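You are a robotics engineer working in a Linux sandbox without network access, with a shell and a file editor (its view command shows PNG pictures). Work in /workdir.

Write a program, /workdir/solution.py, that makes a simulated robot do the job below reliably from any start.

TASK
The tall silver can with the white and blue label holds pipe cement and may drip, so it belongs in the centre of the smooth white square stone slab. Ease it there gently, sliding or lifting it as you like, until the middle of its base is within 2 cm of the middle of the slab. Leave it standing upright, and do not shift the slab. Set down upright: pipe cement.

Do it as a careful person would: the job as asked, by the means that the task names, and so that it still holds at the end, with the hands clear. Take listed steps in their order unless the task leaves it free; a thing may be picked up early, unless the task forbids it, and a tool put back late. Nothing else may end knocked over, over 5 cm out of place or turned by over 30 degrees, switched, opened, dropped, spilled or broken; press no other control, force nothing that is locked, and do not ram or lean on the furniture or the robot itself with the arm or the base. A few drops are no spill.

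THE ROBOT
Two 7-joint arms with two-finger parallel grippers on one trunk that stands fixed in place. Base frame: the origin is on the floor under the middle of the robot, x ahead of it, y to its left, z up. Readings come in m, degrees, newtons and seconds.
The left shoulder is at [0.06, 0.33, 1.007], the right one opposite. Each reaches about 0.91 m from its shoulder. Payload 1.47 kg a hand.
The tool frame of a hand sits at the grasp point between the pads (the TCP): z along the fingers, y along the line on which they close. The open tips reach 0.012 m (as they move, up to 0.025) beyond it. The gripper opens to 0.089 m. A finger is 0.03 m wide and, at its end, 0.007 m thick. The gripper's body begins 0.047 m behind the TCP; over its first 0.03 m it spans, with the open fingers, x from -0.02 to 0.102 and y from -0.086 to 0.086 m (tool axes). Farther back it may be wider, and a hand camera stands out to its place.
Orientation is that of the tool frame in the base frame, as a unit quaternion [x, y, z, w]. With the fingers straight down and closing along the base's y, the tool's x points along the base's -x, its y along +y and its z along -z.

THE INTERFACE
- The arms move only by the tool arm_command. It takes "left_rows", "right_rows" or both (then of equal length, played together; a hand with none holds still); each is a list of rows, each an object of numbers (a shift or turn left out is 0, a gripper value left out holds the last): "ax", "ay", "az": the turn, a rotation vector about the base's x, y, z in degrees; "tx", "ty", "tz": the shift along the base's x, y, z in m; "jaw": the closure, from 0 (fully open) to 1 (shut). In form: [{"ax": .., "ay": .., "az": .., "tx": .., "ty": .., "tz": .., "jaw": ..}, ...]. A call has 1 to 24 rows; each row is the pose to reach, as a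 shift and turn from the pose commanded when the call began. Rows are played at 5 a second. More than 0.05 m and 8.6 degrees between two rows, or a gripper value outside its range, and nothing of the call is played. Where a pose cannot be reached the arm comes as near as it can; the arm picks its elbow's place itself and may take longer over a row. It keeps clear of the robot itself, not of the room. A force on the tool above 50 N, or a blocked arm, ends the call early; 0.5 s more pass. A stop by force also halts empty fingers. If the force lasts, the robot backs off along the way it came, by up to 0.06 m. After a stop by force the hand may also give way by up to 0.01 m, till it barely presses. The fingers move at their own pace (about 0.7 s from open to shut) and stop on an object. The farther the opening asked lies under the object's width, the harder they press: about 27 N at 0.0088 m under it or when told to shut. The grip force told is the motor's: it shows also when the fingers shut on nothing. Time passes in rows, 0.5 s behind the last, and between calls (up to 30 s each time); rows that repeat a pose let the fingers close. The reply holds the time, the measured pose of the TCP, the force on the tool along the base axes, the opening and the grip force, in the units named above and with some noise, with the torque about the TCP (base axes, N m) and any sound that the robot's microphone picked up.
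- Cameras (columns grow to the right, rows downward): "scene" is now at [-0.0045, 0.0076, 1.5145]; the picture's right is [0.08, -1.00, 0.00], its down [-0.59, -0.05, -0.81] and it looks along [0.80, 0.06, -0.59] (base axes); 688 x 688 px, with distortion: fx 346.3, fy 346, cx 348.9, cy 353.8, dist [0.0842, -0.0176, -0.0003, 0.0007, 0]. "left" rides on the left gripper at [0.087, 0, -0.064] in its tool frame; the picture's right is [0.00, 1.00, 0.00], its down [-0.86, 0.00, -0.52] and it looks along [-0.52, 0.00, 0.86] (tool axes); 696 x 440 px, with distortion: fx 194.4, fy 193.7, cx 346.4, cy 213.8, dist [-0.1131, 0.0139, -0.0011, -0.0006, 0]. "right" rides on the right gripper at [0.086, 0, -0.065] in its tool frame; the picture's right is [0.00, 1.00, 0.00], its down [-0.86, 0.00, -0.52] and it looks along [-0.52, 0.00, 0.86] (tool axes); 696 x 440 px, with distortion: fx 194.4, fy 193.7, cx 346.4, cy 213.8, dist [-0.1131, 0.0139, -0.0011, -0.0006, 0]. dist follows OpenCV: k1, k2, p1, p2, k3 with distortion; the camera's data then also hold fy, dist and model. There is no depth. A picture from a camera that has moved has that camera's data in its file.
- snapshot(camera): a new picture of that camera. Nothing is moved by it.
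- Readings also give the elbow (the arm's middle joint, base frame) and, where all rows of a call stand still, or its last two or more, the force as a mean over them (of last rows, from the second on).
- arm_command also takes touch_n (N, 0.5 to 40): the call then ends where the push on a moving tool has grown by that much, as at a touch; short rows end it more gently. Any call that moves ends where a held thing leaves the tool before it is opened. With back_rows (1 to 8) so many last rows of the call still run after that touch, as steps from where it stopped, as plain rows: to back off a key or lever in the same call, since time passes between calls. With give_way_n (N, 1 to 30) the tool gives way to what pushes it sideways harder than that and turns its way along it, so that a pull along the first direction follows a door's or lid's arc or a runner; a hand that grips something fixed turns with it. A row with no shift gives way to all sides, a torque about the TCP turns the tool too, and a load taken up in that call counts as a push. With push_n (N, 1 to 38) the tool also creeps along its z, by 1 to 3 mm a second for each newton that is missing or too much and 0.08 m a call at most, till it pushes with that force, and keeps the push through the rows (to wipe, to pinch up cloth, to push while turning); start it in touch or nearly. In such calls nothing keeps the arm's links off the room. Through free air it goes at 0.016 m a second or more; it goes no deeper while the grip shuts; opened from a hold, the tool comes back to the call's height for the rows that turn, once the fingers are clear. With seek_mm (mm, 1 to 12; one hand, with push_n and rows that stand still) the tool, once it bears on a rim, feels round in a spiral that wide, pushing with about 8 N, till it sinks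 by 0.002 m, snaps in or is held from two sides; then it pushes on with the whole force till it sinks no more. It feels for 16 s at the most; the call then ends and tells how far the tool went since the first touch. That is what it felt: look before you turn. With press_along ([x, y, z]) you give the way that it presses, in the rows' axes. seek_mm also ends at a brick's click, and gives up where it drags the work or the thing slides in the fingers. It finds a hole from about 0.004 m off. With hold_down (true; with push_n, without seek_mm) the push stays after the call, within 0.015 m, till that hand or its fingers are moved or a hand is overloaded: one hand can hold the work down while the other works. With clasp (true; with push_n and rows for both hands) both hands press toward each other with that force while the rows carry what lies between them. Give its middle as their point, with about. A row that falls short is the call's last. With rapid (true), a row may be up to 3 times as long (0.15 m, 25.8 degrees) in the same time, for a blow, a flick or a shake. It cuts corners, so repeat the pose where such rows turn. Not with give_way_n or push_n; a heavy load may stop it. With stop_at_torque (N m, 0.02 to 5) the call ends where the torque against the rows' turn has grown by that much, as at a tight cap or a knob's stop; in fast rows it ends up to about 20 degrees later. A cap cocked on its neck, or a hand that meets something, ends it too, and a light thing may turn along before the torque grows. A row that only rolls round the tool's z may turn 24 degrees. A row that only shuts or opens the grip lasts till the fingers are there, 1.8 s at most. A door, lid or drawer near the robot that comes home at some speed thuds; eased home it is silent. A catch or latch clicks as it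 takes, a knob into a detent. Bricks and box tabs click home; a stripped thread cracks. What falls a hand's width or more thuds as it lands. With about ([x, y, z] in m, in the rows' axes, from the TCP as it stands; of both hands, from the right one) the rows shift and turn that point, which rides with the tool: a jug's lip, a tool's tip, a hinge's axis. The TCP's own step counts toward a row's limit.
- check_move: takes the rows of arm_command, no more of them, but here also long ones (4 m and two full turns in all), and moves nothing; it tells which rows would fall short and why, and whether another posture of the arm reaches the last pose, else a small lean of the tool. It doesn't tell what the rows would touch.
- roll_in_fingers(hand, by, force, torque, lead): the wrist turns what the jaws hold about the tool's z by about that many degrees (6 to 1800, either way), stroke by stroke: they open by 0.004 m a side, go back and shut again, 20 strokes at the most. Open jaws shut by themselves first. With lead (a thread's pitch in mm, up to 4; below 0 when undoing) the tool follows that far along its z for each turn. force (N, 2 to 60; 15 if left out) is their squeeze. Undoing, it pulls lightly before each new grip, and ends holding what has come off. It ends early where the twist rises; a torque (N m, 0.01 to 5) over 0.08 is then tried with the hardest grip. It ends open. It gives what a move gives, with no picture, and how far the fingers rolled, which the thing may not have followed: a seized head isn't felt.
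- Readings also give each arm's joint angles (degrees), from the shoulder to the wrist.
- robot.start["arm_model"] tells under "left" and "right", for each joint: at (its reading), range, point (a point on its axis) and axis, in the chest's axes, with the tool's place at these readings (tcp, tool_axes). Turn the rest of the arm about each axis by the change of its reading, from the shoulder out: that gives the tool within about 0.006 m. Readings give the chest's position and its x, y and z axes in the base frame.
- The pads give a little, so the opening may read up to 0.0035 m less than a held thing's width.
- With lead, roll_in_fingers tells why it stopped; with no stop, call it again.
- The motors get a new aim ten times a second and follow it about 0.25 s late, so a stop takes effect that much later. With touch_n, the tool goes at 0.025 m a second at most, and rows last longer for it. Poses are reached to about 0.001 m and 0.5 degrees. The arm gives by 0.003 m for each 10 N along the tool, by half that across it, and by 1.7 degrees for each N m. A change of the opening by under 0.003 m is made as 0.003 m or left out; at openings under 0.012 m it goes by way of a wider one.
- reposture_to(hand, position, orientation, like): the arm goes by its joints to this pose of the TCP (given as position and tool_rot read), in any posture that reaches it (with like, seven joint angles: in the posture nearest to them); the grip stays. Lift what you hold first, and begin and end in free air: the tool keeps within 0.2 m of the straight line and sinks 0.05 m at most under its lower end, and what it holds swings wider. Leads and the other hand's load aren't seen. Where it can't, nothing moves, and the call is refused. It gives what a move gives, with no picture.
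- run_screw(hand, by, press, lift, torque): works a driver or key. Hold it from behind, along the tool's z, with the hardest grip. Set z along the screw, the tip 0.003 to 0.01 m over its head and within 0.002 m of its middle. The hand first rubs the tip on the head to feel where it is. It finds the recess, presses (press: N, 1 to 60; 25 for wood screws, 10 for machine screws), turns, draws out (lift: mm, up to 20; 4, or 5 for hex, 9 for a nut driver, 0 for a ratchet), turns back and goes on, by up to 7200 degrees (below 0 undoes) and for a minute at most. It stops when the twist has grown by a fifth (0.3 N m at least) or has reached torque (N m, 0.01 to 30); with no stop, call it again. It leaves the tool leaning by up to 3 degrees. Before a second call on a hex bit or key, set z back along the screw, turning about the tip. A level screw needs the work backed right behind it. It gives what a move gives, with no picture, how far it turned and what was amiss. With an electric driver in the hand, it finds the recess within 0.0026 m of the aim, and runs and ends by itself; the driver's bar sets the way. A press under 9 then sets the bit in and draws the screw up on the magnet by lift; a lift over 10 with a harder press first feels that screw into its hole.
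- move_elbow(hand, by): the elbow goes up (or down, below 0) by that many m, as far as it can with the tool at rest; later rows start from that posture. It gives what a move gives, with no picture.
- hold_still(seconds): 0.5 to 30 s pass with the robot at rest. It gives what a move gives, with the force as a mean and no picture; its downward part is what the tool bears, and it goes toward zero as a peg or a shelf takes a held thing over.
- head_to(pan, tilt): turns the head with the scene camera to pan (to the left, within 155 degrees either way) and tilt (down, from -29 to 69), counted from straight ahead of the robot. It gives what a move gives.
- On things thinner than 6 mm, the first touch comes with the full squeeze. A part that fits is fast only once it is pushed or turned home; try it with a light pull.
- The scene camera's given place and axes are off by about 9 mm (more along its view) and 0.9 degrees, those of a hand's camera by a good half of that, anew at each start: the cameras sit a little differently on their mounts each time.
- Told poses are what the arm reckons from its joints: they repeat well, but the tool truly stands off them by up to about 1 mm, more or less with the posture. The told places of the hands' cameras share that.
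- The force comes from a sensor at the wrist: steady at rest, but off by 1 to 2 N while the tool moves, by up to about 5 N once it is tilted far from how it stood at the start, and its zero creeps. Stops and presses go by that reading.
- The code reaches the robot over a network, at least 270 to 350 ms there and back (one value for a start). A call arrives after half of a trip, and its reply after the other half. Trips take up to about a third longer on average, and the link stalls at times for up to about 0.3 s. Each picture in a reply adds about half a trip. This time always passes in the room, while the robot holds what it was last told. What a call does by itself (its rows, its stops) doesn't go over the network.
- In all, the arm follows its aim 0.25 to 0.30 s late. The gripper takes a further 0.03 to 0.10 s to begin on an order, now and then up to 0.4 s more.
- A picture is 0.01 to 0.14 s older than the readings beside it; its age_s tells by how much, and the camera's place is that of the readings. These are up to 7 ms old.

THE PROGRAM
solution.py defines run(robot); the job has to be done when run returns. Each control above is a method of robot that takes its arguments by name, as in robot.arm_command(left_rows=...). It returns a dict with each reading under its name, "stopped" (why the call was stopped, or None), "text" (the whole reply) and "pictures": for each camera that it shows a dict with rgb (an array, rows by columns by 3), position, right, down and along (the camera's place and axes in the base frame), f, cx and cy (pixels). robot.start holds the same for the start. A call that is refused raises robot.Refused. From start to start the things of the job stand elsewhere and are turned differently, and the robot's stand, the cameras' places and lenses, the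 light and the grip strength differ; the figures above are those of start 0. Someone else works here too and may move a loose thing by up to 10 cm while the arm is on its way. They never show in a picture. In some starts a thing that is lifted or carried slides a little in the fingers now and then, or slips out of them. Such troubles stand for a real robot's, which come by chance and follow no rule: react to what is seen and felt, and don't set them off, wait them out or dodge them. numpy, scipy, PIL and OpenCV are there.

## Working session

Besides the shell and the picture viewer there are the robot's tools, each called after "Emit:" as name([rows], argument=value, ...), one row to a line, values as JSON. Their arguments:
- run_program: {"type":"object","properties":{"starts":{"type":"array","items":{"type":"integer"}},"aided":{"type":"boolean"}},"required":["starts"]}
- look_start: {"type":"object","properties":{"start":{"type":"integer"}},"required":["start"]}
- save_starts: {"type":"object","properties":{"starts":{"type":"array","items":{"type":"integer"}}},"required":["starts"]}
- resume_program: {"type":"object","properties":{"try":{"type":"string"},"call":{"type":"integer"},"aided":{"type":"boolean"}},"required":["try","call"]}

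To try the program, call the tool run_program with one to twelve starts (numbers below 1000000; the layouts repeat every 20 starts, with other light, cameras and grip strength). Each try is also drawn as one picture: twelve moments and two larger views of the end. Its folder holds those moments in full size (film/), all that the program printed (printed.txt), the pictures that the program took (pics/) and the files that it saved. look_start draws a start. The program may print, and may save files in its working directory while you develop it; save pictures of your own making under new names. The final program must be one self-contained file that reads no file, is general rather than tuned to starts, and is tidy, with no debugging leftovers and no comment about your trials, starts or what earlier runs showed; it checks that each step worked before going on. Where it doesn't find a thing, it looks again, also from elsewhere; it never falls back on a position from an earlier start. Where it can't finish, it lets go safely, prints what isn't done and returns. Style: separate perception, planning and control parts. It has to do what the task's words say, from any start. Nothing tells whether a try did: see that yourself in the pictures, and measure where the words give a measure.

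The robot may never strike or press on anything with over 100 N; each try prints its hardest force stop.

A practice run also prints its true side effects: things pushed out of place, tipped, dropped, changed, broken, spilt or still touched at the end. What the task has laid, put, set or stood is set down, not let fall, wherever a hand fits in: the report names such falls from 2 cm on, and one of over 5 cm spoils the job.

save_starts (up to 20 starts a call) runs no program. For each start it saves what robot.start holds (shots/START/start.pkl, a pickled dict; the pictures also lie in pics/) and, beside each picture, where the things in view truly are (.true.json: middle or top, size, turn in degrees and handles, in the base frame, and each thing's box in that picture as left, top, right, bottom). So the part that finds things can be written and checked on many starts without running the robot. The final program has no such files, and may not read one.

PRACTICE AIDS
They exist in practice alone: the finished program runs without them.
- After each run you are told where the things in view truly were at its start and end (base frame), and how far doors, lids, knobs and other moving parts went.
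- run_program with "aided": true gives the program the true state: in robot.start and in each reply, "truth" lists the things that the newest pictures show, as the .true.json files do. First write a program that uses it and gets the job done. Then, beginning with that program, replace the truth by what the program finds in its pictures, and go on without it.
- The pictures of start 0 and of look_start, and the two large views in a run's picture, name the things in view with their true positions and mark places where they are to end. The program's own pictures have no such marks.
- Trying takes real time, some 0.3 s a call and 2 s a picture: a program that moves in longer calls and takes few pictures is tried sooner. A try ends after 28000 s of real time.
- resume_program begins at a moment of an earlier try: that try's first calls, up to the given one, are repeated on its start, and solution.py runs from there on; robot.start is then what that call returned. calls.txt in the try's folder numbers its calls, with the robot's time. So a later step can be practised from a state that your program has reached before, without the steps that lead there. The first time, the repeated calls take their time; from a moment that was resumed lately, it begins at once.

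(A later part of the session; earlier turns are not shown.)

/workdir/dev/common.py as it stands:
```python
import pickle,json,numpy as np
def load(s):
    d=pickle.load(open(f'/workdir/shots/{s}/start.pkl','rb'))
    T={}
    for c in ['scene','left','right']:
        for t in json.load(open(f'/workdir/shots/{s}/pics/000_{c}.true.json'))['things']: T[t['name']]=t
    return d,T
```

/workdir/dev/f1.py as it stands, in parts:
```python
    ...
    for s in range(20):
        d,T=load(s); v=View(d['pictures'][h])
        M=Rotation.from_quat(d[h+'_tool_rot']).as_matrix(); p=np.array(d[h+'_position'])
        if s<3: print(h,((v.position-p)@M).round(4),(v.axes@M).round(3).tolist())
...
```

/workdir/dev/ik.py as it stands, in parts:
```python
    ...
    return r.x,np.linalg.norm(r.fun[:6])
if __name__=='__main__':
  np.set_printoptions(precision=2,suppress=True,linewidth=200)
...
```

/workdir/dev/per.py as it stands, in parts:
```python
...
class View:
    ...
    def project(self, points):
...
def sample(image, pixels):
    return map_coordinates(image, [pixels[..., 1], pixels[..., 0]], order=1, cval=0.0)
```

View /tmp/a.png

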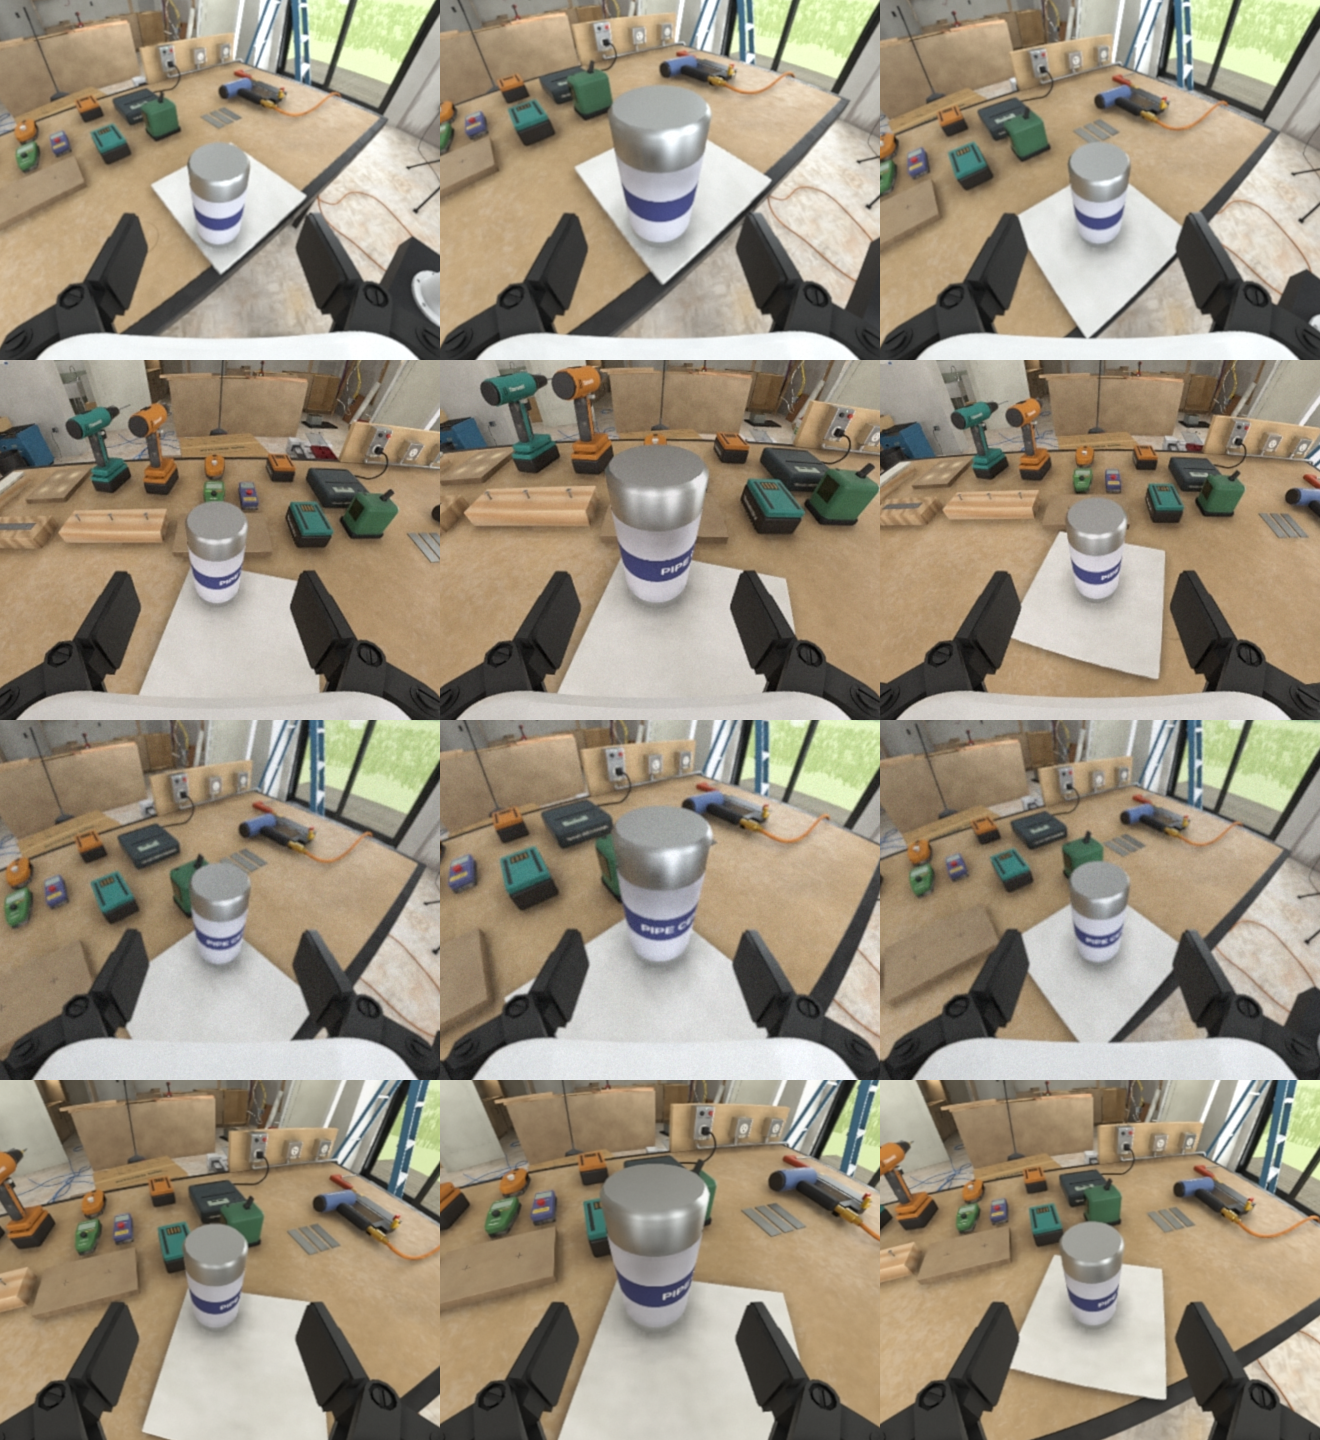

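```bash
cd /workdir/dev; cat >> per.py <<'E'

def edges(view, segments):
    ends = view.project(segments)
    along = ends[..., 1, :] - ends[..., 0, :]
    along /= np.linalg.norm(along, axis=-1, keepdims=True) + 1e-9
    return ends.mean(-2), np.stack([-along[..., 1], along[..., 0]], -1)

def chain(*corners_n):
    a,b,n=corners_n
    p=np.linspace(a,b,n+1)
    return np.stack([p[:-1],p[1:]],1)

def fit_outline(view, image, polarity, outline, guess, reaches, min_contrast=0.08):
    params = np.array(guess, float)
    for reach in reaches:
        pixels, normals = edges(view, outline(params))
        offsets = np.arange(-reach, reach + 0.1, 0.2)
        lines = pixels[:, None] + offsets[:, None] * normals[:, None]
        inside = sample(image, lines - normals[:, None]); outside = sample(image, lines + normals[:, None])
        step = polarity * (inside - outside)
        pick = np.arange(len(lines)), step.argmax(1)
        seen = sample(view.usable, lines).min(1) > 0.99
        found = seen & (step[pick] > min_contrast * (inside + outside)[pick]/2) & (np.abs(offsets[pick[1]]) < reach-0.1)
        if found.sum() < 8: return params, found & False, seen
        targets = lines[pick]
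        def misfit(p):
            at, out = edges(view, outline(p))
            return ((at - targets) * out).sum(1)
        params = least_squares(lambda p: misfit(p)[found], params, loss="cauchy", f_scale=0.6, x_scale='jac').x
    fit_outline.res=misfit(params)
    return params, found & (np.abs(misfit(params)) < 1.2), seen
E
cat > f2.py <<'E'
from common import *
from per import *
np.set_printoptions(precision=2,suppress=True,linewidth=200)
def fingers(y=.0445,z=.012,w=.015,wl=.015):
    one=np.concatenate([chain([-wl,y,z-.028],[-wl,y,z-.004],10),chain([-wl+.004,y,z],[w-.004,y,z],10),chain([w,y+.0025,z],[w,y+.006,z],3),chain([w,y+.007,z-.002],[w,y+.007,z-.010],4)])
    return np.concatenate([one,one[:,::-1]*[1,-1,1]])
def calib(v,p,M,F):
    def outline(s): return (F-np.asarray(s)[...,None,None,:])@M.T+p
    g=v.rgb.mean(2)
    a=np.arange(-.012,.0121,.002); G=np.stack(np.meshgrid(a,a,a),-1).reshape(-1,3)
    px,n=edges(v,outline(G)); L=np.log(g+5)
    sc=np.clip(sample(L,px+2.5*n)-sample(L,px-2.5*n),-.2,.6).mean(1)
    return fit_outline(v,g,-1,outline,G[sc.argmax()],(4,2))
if __name__=='__main__':
  F=fingers(); S=[];R=[]
  for h in ['left','right']:
    for s in range(20):
        d,T=load(s); v=View(d['pictures'][h])
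        M=Rotation.from_quat(d[h+'_tool_rot']).as_matrix(); p=np.array(d[h+'_position'])
        sh,ok,seen=calib(v,p,M,F); S.append(sh*1000); R.append(np.where(ok,fit_outline.res,np.nan))
        print(h[0],s,(sh*1000).round(1),ok.mean().round(2),end=' | ')
  print(); print(np.mean(S,0),np.std(S,0)); print(np.nanmedian(R,0).reshape(2,-1))
E
python3 f2.py
```

```text
l 0 [13.7 -9.1 12.5] 0.24 | l 1 [ 1.8 12.6  7.9] 0.13 | l 2 [-9.2 12.4 12.3] 0.24 | l 3 [ -9.  -11.    7.7] 0.37 | l 4 [ 55.4  17.8 -45. ] 0.17 | l 5 [ -9.5 -11.6   6.5] 0.28 | l 6 [-4.6 11.2  3.8] 0.17 | l 7 [ 10.   2. -12.] 0.0 | l 8 [-11.1  13.   -0.1] 0.35 | l 9 [-10.7  10.8  -7.5] 0.22 | l 10 [ 1171.4   758.5 -1699.2] 0.19 | l 11 [-12.1  -8.5   7.3] 0.28 | l 12 [-10.  -12.6  -2.5] 0.31 | l 13 [ -3.7 -12.7   6.7] 0.24 | l 14 [-12.5  -9.1  -2.3] 0.26 | l 15 [ 9.   0.1 -0.9] 0.17 | l 16 [-12.8 -11.3  -7. ] 0.15 | l 17 [8.9 3.7 4.3] 0.28 | l 18 [-13.1 -12.2   2.6] 0.33 | l 19 [-14.  -11.6  -7.3] 0.28 | r 0 [ -9.7  12.3 -16. ] 0.33 | r 1 [-13.7 -10.2   1.5] 0.24 | r 2 [12.1 -0.1 -8.8] 0.26 | r 3 [  3.1   0.1 -12.5] 0.13 | r 4 [-7.4 11.3  5.1] 0.24 | r 5 [-1.1 12.9 -2.1] 0.17 | r 6 [-46.4  12.3  38.7] 0.13 | r 7 [ 0.5 12.5  0.1] 0.26 | r 8 [ -5.5 -14.4  -8.5] 0.31 | r 9 [-12.    9.4   1.1] 0.22 | r 10 [-11.7  11.1   3.7] 0.19 | r 11 [-10.2   5.9  -3.2] 0.31 | r 12 [-3.8 12.8 -1.9] 0.13 | r 13 [-11.8  11.6  -0.7] 0.28 | r 14 [13.7 12.6  4.6] 0.33 | r 15 [ -9.4 -10.9  -5.7] 0.28 | r 16 [-10.1  12.5 -12.5] 0.31 | r 17 [11.7 12.5 -3.6] 0.24 | r 18 [-0.8 12.  -3.4] 0.31 | r 19 [ 7.4 -0.1 -7.9] 0.0 | 
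[ 25.82  21.47 -43.6 ] [184.01 118.48 265.36]
[[ 0.03 -0.07 -0.13 -0.11  0.01  0.06  0.02  0.02 -0.1   0.13 -0.53  0.07  0.06 -0.2  -0.   -0.3   0.11  0.24 -0.   -0.82  0.08 -0.03  0.02 -0.19 -0.08 -0.04 -0.46]
 [ 0.16 -0.14  0.   -0.13 -0.13  0.    0.05  0.19 -0.09 -0.03 -0.36 -0.36  0.22  0.    0.08  0.56 -0.02  0.06  0.06 -0.54 -0.05 -0.05 -0.03  0.27  0.3  -0.09  0.01]]
```

```bash
cd /workdir/dev; sed -i 's/return np.concatenate(\[one,one\[:,::-1\]\*\[1,-1,1\]\])/return np.concatenate([one[:,::-1],one*[1,-1,1]])/' f2.py; python3 f2.py
```

```text
l 0 [-11.9  -1.8   6.2] 0.98 | l 1 [-3.2 -2.3  2.6] 0.98 | l 2 [-3.1  1.1 -2.8] 0.98 | l 3 [ 2.8 -0.7  4.4] 0.96 | l 4 [-6.6  0.   5.7] 1.0 | l 5 [-2.7  2.7  2.1] 0.98 | l 6 [-2.5 -2.5 -5.2] 0.83 | l 7 [-5.5  1.   2.9] 0.94 | l 8 [2.  3.1 1.8] 0.96 | l 9 [-2.1 -1.6 -1. ] 1.0 | l 10 [ 4.1 -4.9 -2.1] 1.0 | l 11 [-1.8  2.8  6.8] 0.91 | l 12 [0.3 2.1 1.8] 0.94 | l 13 [1.6 1.6 5.1] 1.0 | l 14 [ 1.7  2.9 -2. ] 1.0 | l 15 [-4.2 -0.7 10.4] 0.98 | l 16 [-10.7  -2.4   0.4] 0.94 | l 17 [-7.   0.8 12.6] 0.98 | l 18 [ 4.5  4.5 -5.2] 0.98 | l 19 [  6.7   3.4 -10.3] 0.91 | r 0 [-1.5 -3.6 -7.7] 0.94 | r 1 [5.9 5.  0.5] 0.93 | r 2 [-5.5  0.5  8.3] 0.96 | r 3 [-8.1  2.2  4.6] 1.0 | r 4 [ 3.6 -2.8 -8.7] 0.94 | r 5 [ 3.2  3.3 -3.5] 0.91 | r 6 [5.6 5.7 1. ] 0.89 | r 7 [-0.1  2.8  0.8] 1.0 | r 8 [-3.9  5.7  1.4] 0.98 | r 9 [-2.1 -2.  -1.4] 0.98 | r 10 [-1.3 -3.3 -7.6] 0.93 | r 11 [ 4.4 -5.2 -0.6] 0.89 | r 12 [-6.1  1.2  2. ] 0.96 | r 13 [ 0.4 -2.1  2.7] 1.0 | r 14 [ 2.5 -2.3 -5. ] 1.0 | r 15 [0.2 4.1 3.7] 0.91 | r 16 [ 0.  -2.2 -4.2] 0.96 | r 17 [ 6.1  3.3 -0.9] 0.94 | r 18 [ 5.3 -0.4 -3.6] 0.94 | r 19 [-7.1  2.4  6.4] 1.0 | 
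[-0.89  0.54  0.56] [4.73 2.91 5.1 ]
[[ 0.02 -0.03  0.05 -0.05  0.01 -0.01 -0.05 -0.07 -0.05  0.03 -0.13 -0.18 -0.12 -0.1  -0.13 -0.13 -0.21 -0.12 -0.17 -0.05  0.38  0.43  0.44 -0.34 -0.36 -0.38 -0.35]
 [-0.02 -0.04 -0.18 -0.1   0.02  0.02 -0.    0.09  0.08  0.13 -0.05 -0.18 -0.13 -0.12 -0.12 -0.1  -0.14 -0.07 -0.21 -0.18  0.46  0.45  0.45 -0.22 -0.22 -0.18 -0.23]]
```

```bash
cd /workdir/dev; cat > c1.py <<'E'
from f2 import *
import glob
def band(view,xy,z0,z1,r=.04):
    xy=np.asarray(xy,float)
    d=view.position[:2]-xy; a0=np.arctan2(d[1],d[0]); half=np.arccos(r/np.linalg.norm(d))
    def pt(a,z): return np.stack(np.broadcast_arrays(xy[0]+r*np.cos(a0+a),xy[1]+r*np.sin(a0+a),z),-1)
    a=np.linspace(-.85,.85,21)*half; z=np.linspace(z0+.004,z1-.004,9)
    runs=[pt(a,z0),pt(half,z),pt(-a,z1),pt(-half,z[::-1])]
    return np.concatenate([np.stack([p[:-1],p[1:]],1) for p in runs])
F=fingers()
A=[]
for f in sorted(glob.glob('../runs/003*/log.pkl')):
    log=pickle.load(open(f,'rb'))
    can=[x for x in log[0][2]['truth'] if x['name']=='pipe cement can'][0]['centre'][:2]
    for t,h,r in log:
        if h=='scene' or t not in('hover','pre','near'): continue
        v=View(r['pictures'][h]); M=Rotation.from_quat(r[h+'_tool_rot']).as_matrix(); p=np.array(r[h+'_position'])
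        sh,ok,_=calib(v,p,M,F); v.position+=M@sh
        q,ok2,_=fit_outline(v,v.rgb[...,0],-1,lambda q:band(v,can,q[0],q[1],q[2]),[.925,.96,.04],(10,6,4,2))
        w,ok3,_=fit_outline(v,v.rgb[...,0],-1,lambda q:band(v,q,.9225,.9595,.0402),can,(6,4,2))
        u=M[:2,2]/np.linalg.norm(M[:2,2])
        print(f[12:-8],t,(sh*1000).round(1),ok.mean().round(2),((q-[.872,.872,0])*1000).round(1),ok2.mean().round(2),'err along,lat',(np.array([(w-can)@u,(w-can)@M[:2,1]])*1000).round(1),ok3.mean().round(2))
        A.append((q-[.872,.872,0])*1000)
print(np.median(A,0))
E
python3 c1.py
```

```text
Traceback (most recent call last):
  File "/workdir/dev/c1.py", line 17, in <module>
    v=View(r['pictures'][h]); M=Rotation.from_quat(r[h+'_tool_rot']).as_matrix(); p=np.array(r[h+'_position'])
                                                   ~^^^^^^^^^^^^^^^
KeyError: 'left_tool_rot'
```

```bash
cd /workdir/dev; python3 - <<'E'
import pickle
log=pickle.load(open('../runs/003_start1/log.pkl','rb'))
print({k:v for k,v in log[1][2].items() if k not in('pictures','truth')}); print({k:v for k,v in log[1][2]['pictures']['left'].items() if k!='rgb'})
E
head -20 ../runs/003_start1/calls.txt | cut -c1-150
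```

```text
{'stopped': None, 'text': 'taken', 'taken': ''}
{'position': array([0.352 , 0.0937, 1.2111]), 'right': array([-0.6296, -0.7769,  0.0041]), 'down': array([-0.5595,  0.4498, -0.696 ]), 'along': array([ 0.5389, -0.4406, -0.718 ]), 'f': 194.4, 'cx': 346.4, 'cy': 213.8, 'fy': 193.7, 'dist': array([-0.1131,  0.0139, -0.0011, -0.0006,  0.    ]), 'model': 'radial', 'age_s': 0.082}
1 2.7 s arm_command
2 3.1 s snapshot
3 8.2 s arm_command
4 10.1 s arm_command
5 10.6 s snapshot
6 11.2 s snapshot
7 13.1 s arm_command
8 13.4 s snapshot
9 14.9 s arm_command
10 15.3 s snapshot
11 18.5 s arm_command
12 18.8 s snapshot
13 20.4 s hold_still
14 22.1 s arm_command
15 23.9 s arm_command
16 25.2 s hold_still
17 25.6 s snapshot
18 29.5 s arm_command
19 30.9 s hold_still
20 31.3 s snapshot
```

```bash
cd /workdir/dev; python3 - <<'E'
from common import *
from scipy.spatial.transform import Rotation
import re,glob
np.set_printoptions(precision=1,suppress=True,linewidth=200)
for s in [1,3,5,7,8,9,14,15]:
    d,T=load(s); log=pickle.load(open(f'../runs/003_start{s}/log.pkl','rb'))
    L=open(f'../runs/003_start{s}/printed.txt').read().splitlines(); h=L[0].strip()
    P=[np.array(eval(re.search(r'\[[^\]]*\]',l).group())) for l in L[1:] if '[' in l]
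    p0=d['pictures'][h]; M=Rotation.from_quat(d[h+'_tool_rot']).as_matrix(); A=np.array([p0[k] for k in('right','down','along')])
    off=A@(np.array(d[h+'_position'])-p0['position'])
    idx={'hover':1,'pre':2,'near':3,'around':4,'lifted':8,'over':10,'back':14,'end':15}
    print(s,off*1000,end=' ')
    for t,c,r in log:
        if c==h:
            q=r['pictures'][h]; A=np.array([q[k] for k in('right','down','along')])
            print(t,(q['position']+off@A-P[idx[t]])*1000,end='')
    print()
E
```

```text
1 [  0.6  40.5 100.1] hover [-0.5 -1.4  1.1]pre [-0.8 -1.3 -0.1]near [-0.8 -0.9  0.1]around [-0.4 -1.1  0.3]lifted [-0.5 -1.1  0.3]over [-0.3 -1.   0.3]back [-0.  -1.2  0.4]end [-0.6 -1.6 -0. ]
3 [  0.8  40.7 100.2] hover [ 0.1 -1.3 -0.5]pre [-0.6 -1.4 -1.3]near [-0.1 -1.8 -0.3]around [-0.1 -1.2 -0.1]lifted [ 0.3 -1.6 -0.7]over [ 0.3 -1.6 -0.4]back [-0.2 -1.3 -0.6]end [ 0.5 -1.5 -0.2]
5 [  0.1  39.8 100.3] hover [ 0.7 -0.8  0.5]pre [ 1.  -0.4  0.8]near [ 0.7 -0.3  0.6]around [1.  0.2 0.7]lifted [ 1.1 -0.5  0.9]over [ 1.3 -0.3  0.7]back [ 1.5 -0.6  0.3]end [ 1.3 -0.6  1.2]
7 [  0.2  40.9 100.3] hover [-0.8 -0.4 -0.4]pre [-1.  -0.1 -0.5]near [-1.2 -0.2 -0.2]around [-0.9 -0.  -0.3]lifted [-1.  -0.1 -0.1]over [-1.  -0.3 -0.2]back [-1.1 -0.1 -0.6]end [-1.1 -0.5  0.4]
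8 [ 0.8 39.8 99.9] hover [ 0.2 -1.9  0.8]pre [ 0.  -1.6  0.4]near [ 0.3 -0.8  0.1]around [-0.  -2.5  1. ]lifted [ 0.4 -1.7  0.8]over [ 0.5 -1.6  0.8]back [ 0.4 -1.4  1.2]end [ 0.3 -1.8  2.2]
9 [  0.9  40.2 100.3] hover [-0.2 -2.  -0.4]pre [ 0.  -1.6  0.3]near [-0.8 -2.3 -0.2]around [-0.3 -2.1  0.3]lifted [-0.3 -1.9  0.5]over [-0.1 -2.   0.5]back [-0.6 -1.9  0.2]end [-1.  -1.8  1.3]
14 [-0.8 40.8 99.7] hover [-0.9  1.   0.1]pre [-1.2  1.5  0.3]near [-1.2  1.3 -0.6]around [-1.1  1.2 -0.1]lifted [-1.   1.1 -0.2]over [-0.9  1.3 -0.2]back [-0.8  1.3  0. ]end [-0.2  1.3 -0.1]
15 [ -0.4  40.4 100.1] hover [0.  0.3 0.2]pre [ 0.4  0.9 -0.1]near [ 0.3  0.5 -0.1]around [0.1 1.  0.2]lifted [ 0.2  1.  -0.1]over [-0.1  1.   0. ]back [0.8 1.5 0.4]end [0.1 1.4 0.7]
```

```bash
cd /workdir/dev; cat >> common.py <<'E'
def toolpose(pic):
    A=np.array([pic[k] for k in('right','down','along')],float)
    N=np.array([[0,1,0],[-.8562,0,-.5166],[-.5166,0,.8562]])
    U,_,V=np.linalg.svd(A.T@N)
    return pic['position']+np.array([0,.0403,.1001])@A, U@V
E
sed -i "s/M=Rotation.from_quat(r\[h+'_tool_rot'\]).as_matrix(); p=np.array(r\[h+'_position'\])/p,M=toolpose(r['pictures'][h])/" c1.py; python3 c1.py
```

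```text
start1 hover [-3.3 -3.1  2.8] 0.94 [ 71.5 105.   39.3] 0.88 err along,lat [11.4  1.2] 0.8
start1 pre [-3.2 -3.1  2.7] 0.91 [ 70.6 104.5  39.7] 0.93 err along,lat [3.1 0.8] 0.29
start1 near [-3.2 -3.1  2.8] 0.94 [ 71.6 105.1  39.4] 0.95 err along,lat [7.7 0.2] 0.66
start14 hover [ 2.7 -1.4 -4.5] 0.98 [ 72.6 106.9  39.4] 0.86 err along,lat [12.3 -1.1] 0.8
start14 pre [ 2.8 -1.4 -4.3] 0.8 [ 69.3 103.8  38.4] 0.75 err along,lat [ 3.7 -1.3] 0.29
start14 near [ 3.1 -1.5 -4.4] 0.81 [ 69.9 104.2  38.3] 0.73 err along,lat [ 8.6 -1.2] 0.7
start15 hover [-4.1 -0.3 10.3] 0.96 [62.9 98.5 37.6] 0.66 err along,lat [ 8.5 -2.5] 0.82
start15 pre [-4.1 -0.3 10.3] 0.98 [ 72. 107.  42.] 0.61 err along,lat [-1.3 -1. ] 0.25
start15 near [-4.1 -0.3 10.3] 0.94 [64.1 99.5 37.9] 0.61 err along,lat [-0.  -1.8] 0.34
start3 hover [-7.7  1.4  4.8] 0.98 [ 68.5 103.5  39.7] 0.89 err along,lat [ 9.7 -1.1] 0.8
start3 pre [-7.7  1.4  4.7] 1.0 [ 67.8 103.2  40.2] 0.95 err along,lat [ 1.3 -0.7] 0.29
start3 near [-7.7  1.4  4.8] 1.0 [ 68.7 103.4  40.3] 0.98 err along,lat [ 5.9 -0.2] 0.66
start5 hover [-3.1  2.4  1.8] 0.93 [ 69.6 103.7  38.6] 0.8 err along,lat [11.1 -2.1] 0.84
start5 pre [-3.1  2.5  1.5] 0.85 [ 68.8 103.7  38.6] 0.75 err along,lat [ 3.8 -1.3] 0.29
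start5 near [-2.8  2.6  1.7] 0.89 [ 70.3 105.7  38.8] 0.84 err along,lat [ 8.3 -1.3] 0.66
start7 hover [-4.9  0.8  3. ] 0.94 [ 67.4 102.   39.7] 0.86 err along,lat [9.1 0.4] 0.82
start7 pre [-4.8  0.8  3.1] 0.96 [ 67.9 103.   39.7] 0.86 err along,lat [10.2  0.1] 0.66
start7 near [-4.8  0.8  3. ] 0.94 [ 68.1 103.2  39.8] 0.93 err along,lat [6.3 0.2] 0.66
start8 hover [1.5 2.2 1.6] 1.0 [ 70.8 105.   39.7] 0.89 err along,lat [10.2 -0.1] 0.82
start8 pre [1.6 2.2 1.6] 1.0 [ 69.4 104.1  39.5] 0.93 err along,lat [-0.4  1.2] 0.25
start8 near [1.5 2.3 1.6] 0.98 [ 72.9 107.   40.3] 0.75 err along,lat [7.  0.5] 0.71
start9 hover [-2.2 -2.6 -1.2] 0.93 [ 71.5 105.1  41. ] 0.7 err along,lat [9.6 1.7] 0.8
start9 pre [-2.2 -2.5 -1.2] 0.94 [66.5 80.3 37.6] 0.62 err along,lat [-2.1  3.1] 0.34
start9 near [-2.3 -2.6 -1.2] 0.93 [ 72.2 105.8  40.3] 0.64 err along,lat [-0.7  2.4] 0.34
[ 69.52 103.92  39.59]/workdir/dev/c1.py:5: RuntimeWarning: invalid value encountered in arccos
  d=view.position[:2]-xy; a0=np.arctan2(d[1],d[0]); half=np.arccos(r/np.linalg.norm(d))
```

```bash
cd /workdir; cp solution.py dev/aided.py; cat > solution.py <<'E'
"""Stand the pipe cement can upright in the middle of the white stone slab.

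The head camera finds the can and the slab. One hand then measures both with its own
camera, takes the can from the side, carries it just clear of the slab and sets it
down by touch. It looks again afterwards and repeats until the can is in the middle.
Lengths are in metres, forces in newtons and hand angles in degrees.
"""
from dataclasses import dataclass

import cv2
import numpy as np
from scipy.ndimage import map_coordinates
from scipy.optimize import least_squares
from scipy.spatial.transform import Rotation

# The things of the job.
CAN_RADIUS = 0.040
CAN_HEIGHT = 0.175
BAND_LOW, BAND_HIGH = 0.070, 0.105      # the label's blue band, above the can's foot
SLAB_HALF = 0.125
BENCH_TOP = 0.860
SLAB_TOP = BENCH_TOP + 0.012
WORK_AREA = (0.35, -0.60), (1.00, 0.60)

# The open gripper in its tool frame; the other finger is the mirror image in y.
PAD_Y, TIP_Z, FINGER_HALF_WIDTH, FINGER_THICKNESS = 0.0445, 0.012, 0.015, 0.007
GRIPPER_BOXES = (((-0.016, 0.044, -0.030), (0.016, 0.056, 0.013)),
                 ((-0.022, 0.038, -0.075), (0.022, 0.075, -0.022)),
                 ((-0.040, -0.060, -0.080), (0.040, 0.060, -0.044)))


class Unfinished(Exception):
    """A step failed in a way that the job cannot go on from."""


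# --------------------------------------------------------------------------------------
# Perception
#
# Each thing is found by a coarse search over its poses and then by fitting its outline
# to the picture's edges. An outline is an array of short 3D segments that run
# anticlockwise round the thing as the camera sees it.
# --------------------------------------------------------------------------------------

@dataclass
class Slab:
    middle: np.ndarray
    yaw: float

    def bears(self, xy):
        local = Rotation.from_euler("z", -self.yaw).apply([*(xy - self.middle), 0])
        return np.abs(local).max() < SLAB_HALF


@dataclass
class Layout:
    """Where the can's axis, its foot and the slab were last seen."""
    can: np.ndarray
    foot: float
    slab: Slab

    @property
    def miss(self):
        return np.linalg.norm(self.can - self.slab.middle)


class View:
    """A picture, its camera, and a mask of the pixels that nothing known covers."""

    def __init__(self, picture):
        self.rgb = cv2.GaussianBlur(np.asarray(picture["rgb"], np.float32), (0, 0), 0.6)
        self.position = np.array(picture["position"], float)
        self.axes = np.array([picture[key] for key in ("right", "down", "along")], float)
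        self.focal = np.array([picture["f"], picture.get("fy", picture["f"])])
        self.centre = np.array([picture["cx"], picture["cy"]])
        self.distortion = np.array(picture.get("dist", np.zeros(5)), float)
        self.clear = np.ones(self.rgb.shape[:2], np.float32)

    def project(self, points):
        local = (points - self.position) @ self.axes.T
        x, y = np.moveaxis(local[..., :2] / np.maximum(local[..., 2:], 1e-3), -1, 0)
        k1, k2, p1, p2, k3 = self.distortion
        r2 = np.minimum(x * x + y * y, 4.5)     # the lens model folds back farther out
        gain = 1 + r2 * (k1 + r2 * (k2 + r2 * k3))
        u = x * gain + 2 * p1 * x * y + p2 * (r2 + 2 * x * x)
        v = y * gain + 2 * p2 * x * y + p1 * (r2 + 2 * y * y)
        return np.stack([u, v], -1) * self.focal + self.centre

    def edges(self, outline):
        """The pixel and the outward normal of each segment."""
        ends = self.project(outline)
        along = ends[..., 1, :] - ends[..., 0, :]
        along /= np.linalg.norm(along, axis=-1, keepdims=True) + 1e-9
        return ends.mean(-2), np.stack([-along[..., 1], along[..., 0]], -1)

    def pixels_per_metre(self, point):
        return self.focal[0] / np.linalg.norm(point - self.position)

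    def cover(self, points):
        """Mask out the convex body spanned by these points."""
        pixels = np.clip(self.project(points.reshape(-1, 3)), -5000, 5000)
        hull = cv2.convexHull(pixels.round().astype(np.int32))
        cv2.fillConvexPoly(self.clear, hull, 0)
        cv2.polylines(self.clear, [hull], True, 0, 3)


def sample(image, pixels):
    return map_coordinates(image, [pixels[..., 1], pixels[..., 0]], order=1, cval=0.0)


def grid(*ticks):
    return np.stack(np.meshgrid(*ticks, indexing="ij"), -1).reshape(-1, len(ticks))


def area_ticks(area, step):
    return [np.arange(low, high, step) for low, high in zip(*area)]


def area_round(xy, reach):
    return xy - reach, xy + reach


def segments(*polylines):
    return np.concatenate([np.stack([line[:-1], line[1:]], 1) for line in polylines])


def fit_outline(view, image, polarity, outline, guess, reach):
    """Fit outline(parameters) to edges up to `reach` pixels away.

    Polarity is 1 for a thing brighter than its ground and -1 for a darker one. Returns
    the parameters, the segments that lie on an edge and the segments that are in view.
    """
    parameters = np.array(guess, float)
    for span in (max(reach, 2.5), max(reach / 2, 2.0), 2.0):
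        pixels, normals = view.edges(outline(parameters))
        offsets = np.arange(-span, span + 0.1, 0.2)
        lines = pixels[:, None] + offsets[:, None] * normals[:, None]
        inside = sample(image, lines - normals[:, None])
        outside = sample(image, lines + normals[:, None])
        steps = polarity * (inside - outside)
        best = np.arange(len(lines)), steps.argmax(1)
        in_view = sample(view.clear, lines).min(1) > 0.99
        found = (in_view & (steps[best] > 0.04 * (inside + outside)[best])
                 & (np.abs(offsets[best[1]]) < span - 0.1))
        if found.sum() < 8:
            return parameters, np.zeros_like(found), in_view

        def misfit(trial):
            at, outward = view.edges(outline(trial))
            return ((at - lines[best]) * outward).sum(1)

        parameters = least_squares(lambda trial: misfit(trial)[found], parameters,
                                   loss="cauchy", f_scale=0.6, x_scale="jac").x
    return parameters, found & (np.abs(misfit(parameters)) < 1.2), in_view


def finger_outline():
    """The ends of both open fingers, in the tool frame."""
    w, y, z, back = FINGER_HALF_WIDTH, PAD_Y, TIP_Z, PAD_Y + FINGER_THICKNESS
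    one = segments(np.linspace([-w, y, z - 0.028], [-w, y, z - 0.004], 11),
                   np.linspace([0.004 - w, y, z], [w - 0.004, y, z], 11),
                   np.linspace([w, y + 0.0025, z], [w, back - 0.001, z], 4),
                   np.linspace([w, back, z - 0.002], [w, back, z - 0.010], 5))
    return np.concatenate([one[:, ::-1], one * [1, -1, 1]])


def locate_camera(view, tcp, rotation):
    """The hand camera's place in the tool frame, from the fingers that it sees, or None."""
    fingers = rotation.apply(finger_outline().reshape(-1, 3)).reshape(-1, 2, 3) + tcp

    def outline(shift):
        return fingers - shift[..., None, None, :]

    grey = view.rgb.mean(2)
    across, along = np.linspace(-0.014, 0.014, 15), np.linspace(-0.021, 0.021, 15)
    shifts = grid(across, across, along) @ view.axes
    pixels, normals = view.edges(outline(shifts))
    level = np.log(grey + 5)
    contrast = sample(level, pixels + 2.5 * normals) - sample(level, pixels - 2.5 * normals)
    guess = shifts[np.clip(contrast, -0.2, 0.6).mean(1).argmax()]
    shift, on_edge, _ = fit_outline(view, grey, -1, outline, guess, 4)
    if on_edge.reshape(2, -1).mean(1).min() < 0.7:
        return None
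    return rotation.inv().apply(view.position + shift - tcp)


def cover_gripper(view, tcp, rotation):
    for low, high in GRIPPER_BOXES:
        box = grid(*np.linspace(low, high, 6).T)
        for mirror in (1, -1):
            view.cover(rotation.apply(box * [1, mirror, 1]) + tcp)


def cover_can(view, xy, foot):
    angle, z = grid(np.linspace(0, 2 * np.pi, 24), [foot, foot + CAN_HEIGHT]).T
    radius = CAN_RADIUS + 0.002
    view.cover(np.c_[xy[0] + radius * np.cos(angle), xy[1] + radius * np.sin(angle), z])


def can_surface(view, xy, across, z, radius=CAN_RADIUS):
    """Points on the side that faces the camera; `across` is -1 and 1 at its outline."""
    to_camera = view.position[:2] - xy
    distance = np.maximum(np.linalg.norm(to_camera, axis=-1, keepdims=True), radius)
    angle = (np.arctan2(to_camera[..., 1:], to_camera[..., :1])
             + across * np.arccos(radius / distance))
    return np.stack(np.broadcast_arrays(xy[..., :1] + radius * np.cos(angle),
                                        xy[..., 1:] + radius * np.sin(angle), z), -1)


def band_scores(view, places, foot):
    """How well a can at each place explains a dark blue band on a white label (0 to 1)."""
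    red, green, blue = np.moveaxis(view.rgb, -1, 0)
    blueness = (blue - (red + green) / 2) / (red + green + blue + 30)
    lightness = np.log(red + 10)

    def look(across, height, radius=CAN_RADIUS):
        pixels = view.project(can_surface(view, places, across, foot + height, radius))
        return sample(blueness, pixels), sample(lightness, pixels)

    columns, sides = np.linspace(-0.6, 0.6, 5), np.array([-1.0, 1.0])
    votes = []
    for edge, outward in ((BAND_LOW, -1), (BAND_HIGH, 1)):
        band_blue, band_light = look(columns, edge - 0.007 * outward)
        label_blue, label_light = look(columns, edge + 0.009 * outward)
        votes.append(np.minimum((band_blue - label_blue) / 0.15,
                                (label_light - band_light) / 0.7))
        inner_blue, _ = look(0.7 * sides, edge - 0.007 * outward)
        outer_blue, _ = look(sides, edge - 0.007 * outward, 1.2 * CAN_RADIUS)
        votes.append((inner_blue - outer_blue) / 0.15)
    return np.clip(np.concatenate(votes, 1), 0, 1).mean(1)


def find_can(view, area, foot):
    """The axis of the upright can within the area, or None."""
    places = grid(*area_ticks(area, 0.004))
    scores = band_scores(view, places, foot)
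    if scores.max() < 0.5:
        return None
    guess = places[scores > scores.max() - 0.03]
    guess = guess[np.linalg.norm(guess - places[scores.argmax()], axis=1) < 0.02].mean(0)
    arc = np.linspace(-0.85, 0.85, 21)
    rise = foot + np.linspace(BAND_LOW + 0.003, BAND_HIGH - 0.003, 9)

    def outline(xy):
        return segments(can_surface(view, xy, arc, foot + BAND_LOW),
                        can_surface(view, xy, 1.0, rise),
                        can_surface(view, xy, -arc, foot + BAND_HIGH),
                        can_surface(view, xy, -1.0, rise[::-1]))

    reach = 0.006 * view.pixels_per_metre([*guess, foot + BAND_LOW])
    xy, on_edge, _ = fit_outline(view, view.rgb[..., 0], -1, outline, guess, reach)
    return xy if on_edge.mean() > 0.5 else None


def slab_sides(view, pose, along, outset=0.0):
    """Points along the four sides of the slab's silhouette, for poses (x, y, yaw)."""
    angle = pose[..., 2:] + np.arange(4) * np.pi / 2
    normal = np.stack([np.cos(angle), np.sin(angle)], -1)
    tangent = np.stack([-np.sin(angle), np.cos(angle)], -1)
    middle = pose[..., None, :2] + (SLAB_HALF + outset) * normal
    faces_camera = ((view.position[:2] - middle) * normal).sum(-1) > 0
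    xy = middle[..., None, :] + SLAB_HALF * along[:, None] * tangent[..., None, :]
    z = np.where(faces_camera, BENCH_TOP, SLAB_TOP)[..., None]
    return np.stack(np.broadcast_arrays(xy[..., 0], xy[..., 1], z), -1)


def slab_guesses(view, area, count):
    """The most likely distinct poses of a pale square on the bench."""
    poses = grid(*area_ticks(area, 0.012), np.radians(np.arange(0, 90, 6)))
    along = np.linspace(-0.85, 0.85, 7)
    inner = view.project(slab_sides(view, poses, along, -0.014))
    outer = view.project(slab_sides(view, poses, along, 0.012))
    paleness = np.log(view.rgb[..., 2] + 10)
    contrast = np.clip(sample(paleness, inner) - sample(paleness, outer), -0.3, 0.3)
    scores = (contrast * sample(view.clear, inner) * sample(view.clear, outer)).sum((1, 2))
    for _ in range(count):
        best = poses[scores.argmax()]
        yield best
        scores[np.linalg.norm(poses[:, :2] - best[:2], axis=1) < 0.03] = -np.inf


def is_plain_white(view, pose):
    """Whether what is seen of the square's face has one even, pale colour."""
    ticks = np.linspace(-0.85, 0.85, 11) * SLAB_HALF
    face = Rotation.from_euler("z", pose[2]).apply(grid(ticks, ticks, [SLAB_TOP]))
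    pixels = view.project(face + [*pose[:2], 0])
    pixels = pixels[sample(view.clear, pixels) > 0.99]
    if len(pixels) < 20:
        return False
    red, blue = (np.log(sample(view.rgb[..., k], pixels) + 10) for k in (0, 2))
    even = np.abs(blue - np.median(blue)) < 0.2
    return even.mean() > 0.85 and np.median(red - blue) < 0.28


def find_slab(view, area):
    """The slab, if its middle is within the area and two adjoining sides show, or None."""
    along = np.linspace(-0.94, 0.94, 25)

    def outline(pose):
        return segments(*slab_sides(view, pose, along))

    best, most = None, 0
    for guess in slab_guesses(view, area, 4):
        reach = 0.016 * view.pixels_per_metre([*guess[:2], SLAB_TOP])
        pose, on_edge, in_view = fit_outline(view, view.rgb[..., 2], 1, outline, guess, reach)
        per_direction = on_edge.reshape(2, 2, -1).sum((0, 2))
        if (on_edge.sum() > max(most, 0.6 * in_view.sum()) and per_direction.min() >= 8
                and is_plain_white(view, pose)):
            best, most = Slab(pose[:2], pose[2]), on_edge.sum()
    return best


def find_layout(view, area):
    """The can within the area and the slab by it, or None."""
    can = find_can(view, area, SLAB_TOP)
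    if can is None:
        return None
    cover_can(view, can, SLAB_TOP)
    slab = find_slab(view, area_round(can, 0.24))
    if slab is None:
        return None
    if slab.bears(can):
        return Layout(can, SLAB_TOP, slab)
    can = find_can(View.uncovered(view), area_round(can, 0.04), BENCH_TOP)
    return None if can is None else Layout(can, BENCH_TOP, slab)
E
cat > dev/t1.py <<'E'
import sys,glob,time; sys.path.insert(0,'/workdir')
from common import *
import solution as S
from scipy.spatial.transform import Rotation
np.set_printoptions(precision=1,suppress=True,linewidth=200)
def rep(L,can,slab):
    if L is None: return 'NONE'
    return f"can{(L.can-can)*1000} slab{(L.slab.middle-slab)*1000} rel {np.linalg.norm(L.can-can-L.slab.middle+slab)*1000:.1f}"
if __name__=='__main__':
  for s in range(20):
    d,T=load(s); t=time.time()
    L=S.find_layout(S.View(d['pictures']['scene']),S.WORK_AREA)
    print(s,rep(L,T['pipe cement can']['centre'][:2],T['quartz sample']['centre'][:2]),round(time.time()-t,1))
  for f in sorted(glob.glob('../runs/003*/log.pkl')):
    log=pickle.load(open(f,'rb')); T={x['name']:x for x in log[0][2]['truth']}
    can=np.array(T['pipe cement can']['centre'][:2]); slab=np.array(T['quartz sample']['centre'][:2])
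    end=[x for t,c,r in log if t=='end' for x in r['truth'] if x['name']=='pipe cement can'][0]['centre'][:2]
    for t,h,r in log:
        if t in('around','lifted','over') or (h=='scene' and t!='clear'): continue
        c=np.array(end) if t in('back','end') else can
        v=S.View(r['pictures'][h])
        if h!='scene':
            p,M=toolpose(r['pictures'][h]); R=Rotation.from_matrix(M)
            m=S.locate_camera(v,p,R)
            if m is None: print('no fingers',end=' ')
            else: mount=m
            v.position=p+R.apply(mount); S.cover_gripper(v,p,R)
        print(f[12:-8],t,h,rep(S.find_layout(v,S.WORK_AREA if h=='scene' else S.area_round(c,.15)),c,slab))
E
cd dev; python3 t1.py
```

```text
0 can[ 12.5 -21.5] slab[ 14.4 -21.5] rel 1.9 0.6
1 can[-1.9  2.8] slab[1.6 4.9] rel 4.1 0.5
2 can[  3.1 -21.5] slab[  3.6 -18.4] rel 3.1 0.5
3 can[14.7 -3.5] slab[19.9 -3. ] rel 5.2 0.5
4 can[12.2 -2.9] slab[11.7 -3.4] rel 0.7 0.5
5 can[12.   1.9] slab[15.3  2.3] rel 3.3 0.6
6 can[-9.3 -5.7] slab[-4.9 -5.8] rel 4.5 0.5
7 can[-3.9  7.6] slab[-1.9  8.8] rel 2.4 0.5
8 can[15.3 -8.7] slab[21.1 -6.6] rel 6.1 0.5
9 can[-16.2  13.9] slab[-15.3  14.6] rel 1.2 0.5
10 can[-0.4 16.9] slab[-0.  16.9] rel 0.3 0.5
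11 can[-5.4 14.8] slab[-4.7 17.4] rel 2.8 0.5
12 can[-17.8  -6.5] slab[-21.   -3.3] rel 4.5 0.5
13 can[-8.3  4.6] slab[-10.5   8.3] rel 4.3 0.5
14 can[-5.2 13.5] slab[-0.8 15.6] rel 4.9 0.5
15 NONE 0.5
16 can[ 8.4 -8.8] slab[10.8 -9.2] rel 2.4 0.5
17 can[ 14.8 -15.7] slab[ 16.7 -16.1] rel 1.9 0.5
18 can[28.4 -4.5] slab[25.5 -5.1] rel 2.9 0.5
19 can[7.5 3.4] slab[11.9  3.2] rel 4.4 0.5
start1 clear scene can[-2.   2.9] slab[1.6 4.9] rel 4.1
start1 hover left can[ 0.4 -1.8] slab[ 0.5 -5. ] rel 3.2
start1 pre left can[-0.1 -0.7] slab[ 0.2 -3.8] rel 3.1
start1 near left can[ 0.5 -0.9] slab[-0.1 -3.2] rel 2.3
start1 back left can[ 0.4 -0.9] slab[-0.2 -3.6] rel 2.9
start1 end left can[ 0.2 -2.1] slab[-0.3 -4.4] rel 2.4
start14 clear scene can[-5.2 13.6] slab[-0.3 15.4] rel 5.3
start14 hover right can[0.6 2.3] slab[2.8 5.1] rel 3.5
no fingers start14 pre right can[-0.3  1.6] slab[1.8 4. ] rel 3.1
no fingers start14 near right NONE
start14 back right can[0.3 2. ] slab[1.3 2.4] rel 1.1
start14 end right can[1.1 2.9] slab[1.9 3.5] rel 1.0
start15 clear scene NONE
start15 hover left can[-0.4  2.3] slab[0.5 1.4] rel 1.3
start15 pre left can[-0.   1.9] slab[0.5 0.9] rel 1.1
start15 near left NONE
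start15 back left NONE
start15 end left can[0.3 2.1] slab[1.4 1.1] rel 1.4
start3 clear scene can[14.7 -3.3] slab[19.8 -2.8] rel 5.1Traceback (most recent call last):
  File "/workdir/dev/t1.py", line 28, in <module>
    print(f[12:-8],t,h,rep(S.find_layout(v,S.WORK_AREA if h=='scene' else S.area_round(c,.15)),c,slab))
                           ~~~~~~~~~~~~~^^^^^^^^^^^^^^^^^^^^^^^^^^^^^^^^^^^^^^^^^^^^^^^^^^^^^^
  File "/workdir/solution.py", line 323, in find_layout
    can = find_can(View.uncovered(view), area_round(can, 0.04), BENCH_TOP)
                   ^^^^^^^^^^^^^^
AttributeError: type object 'View' has no attribute 'uncovered'
```

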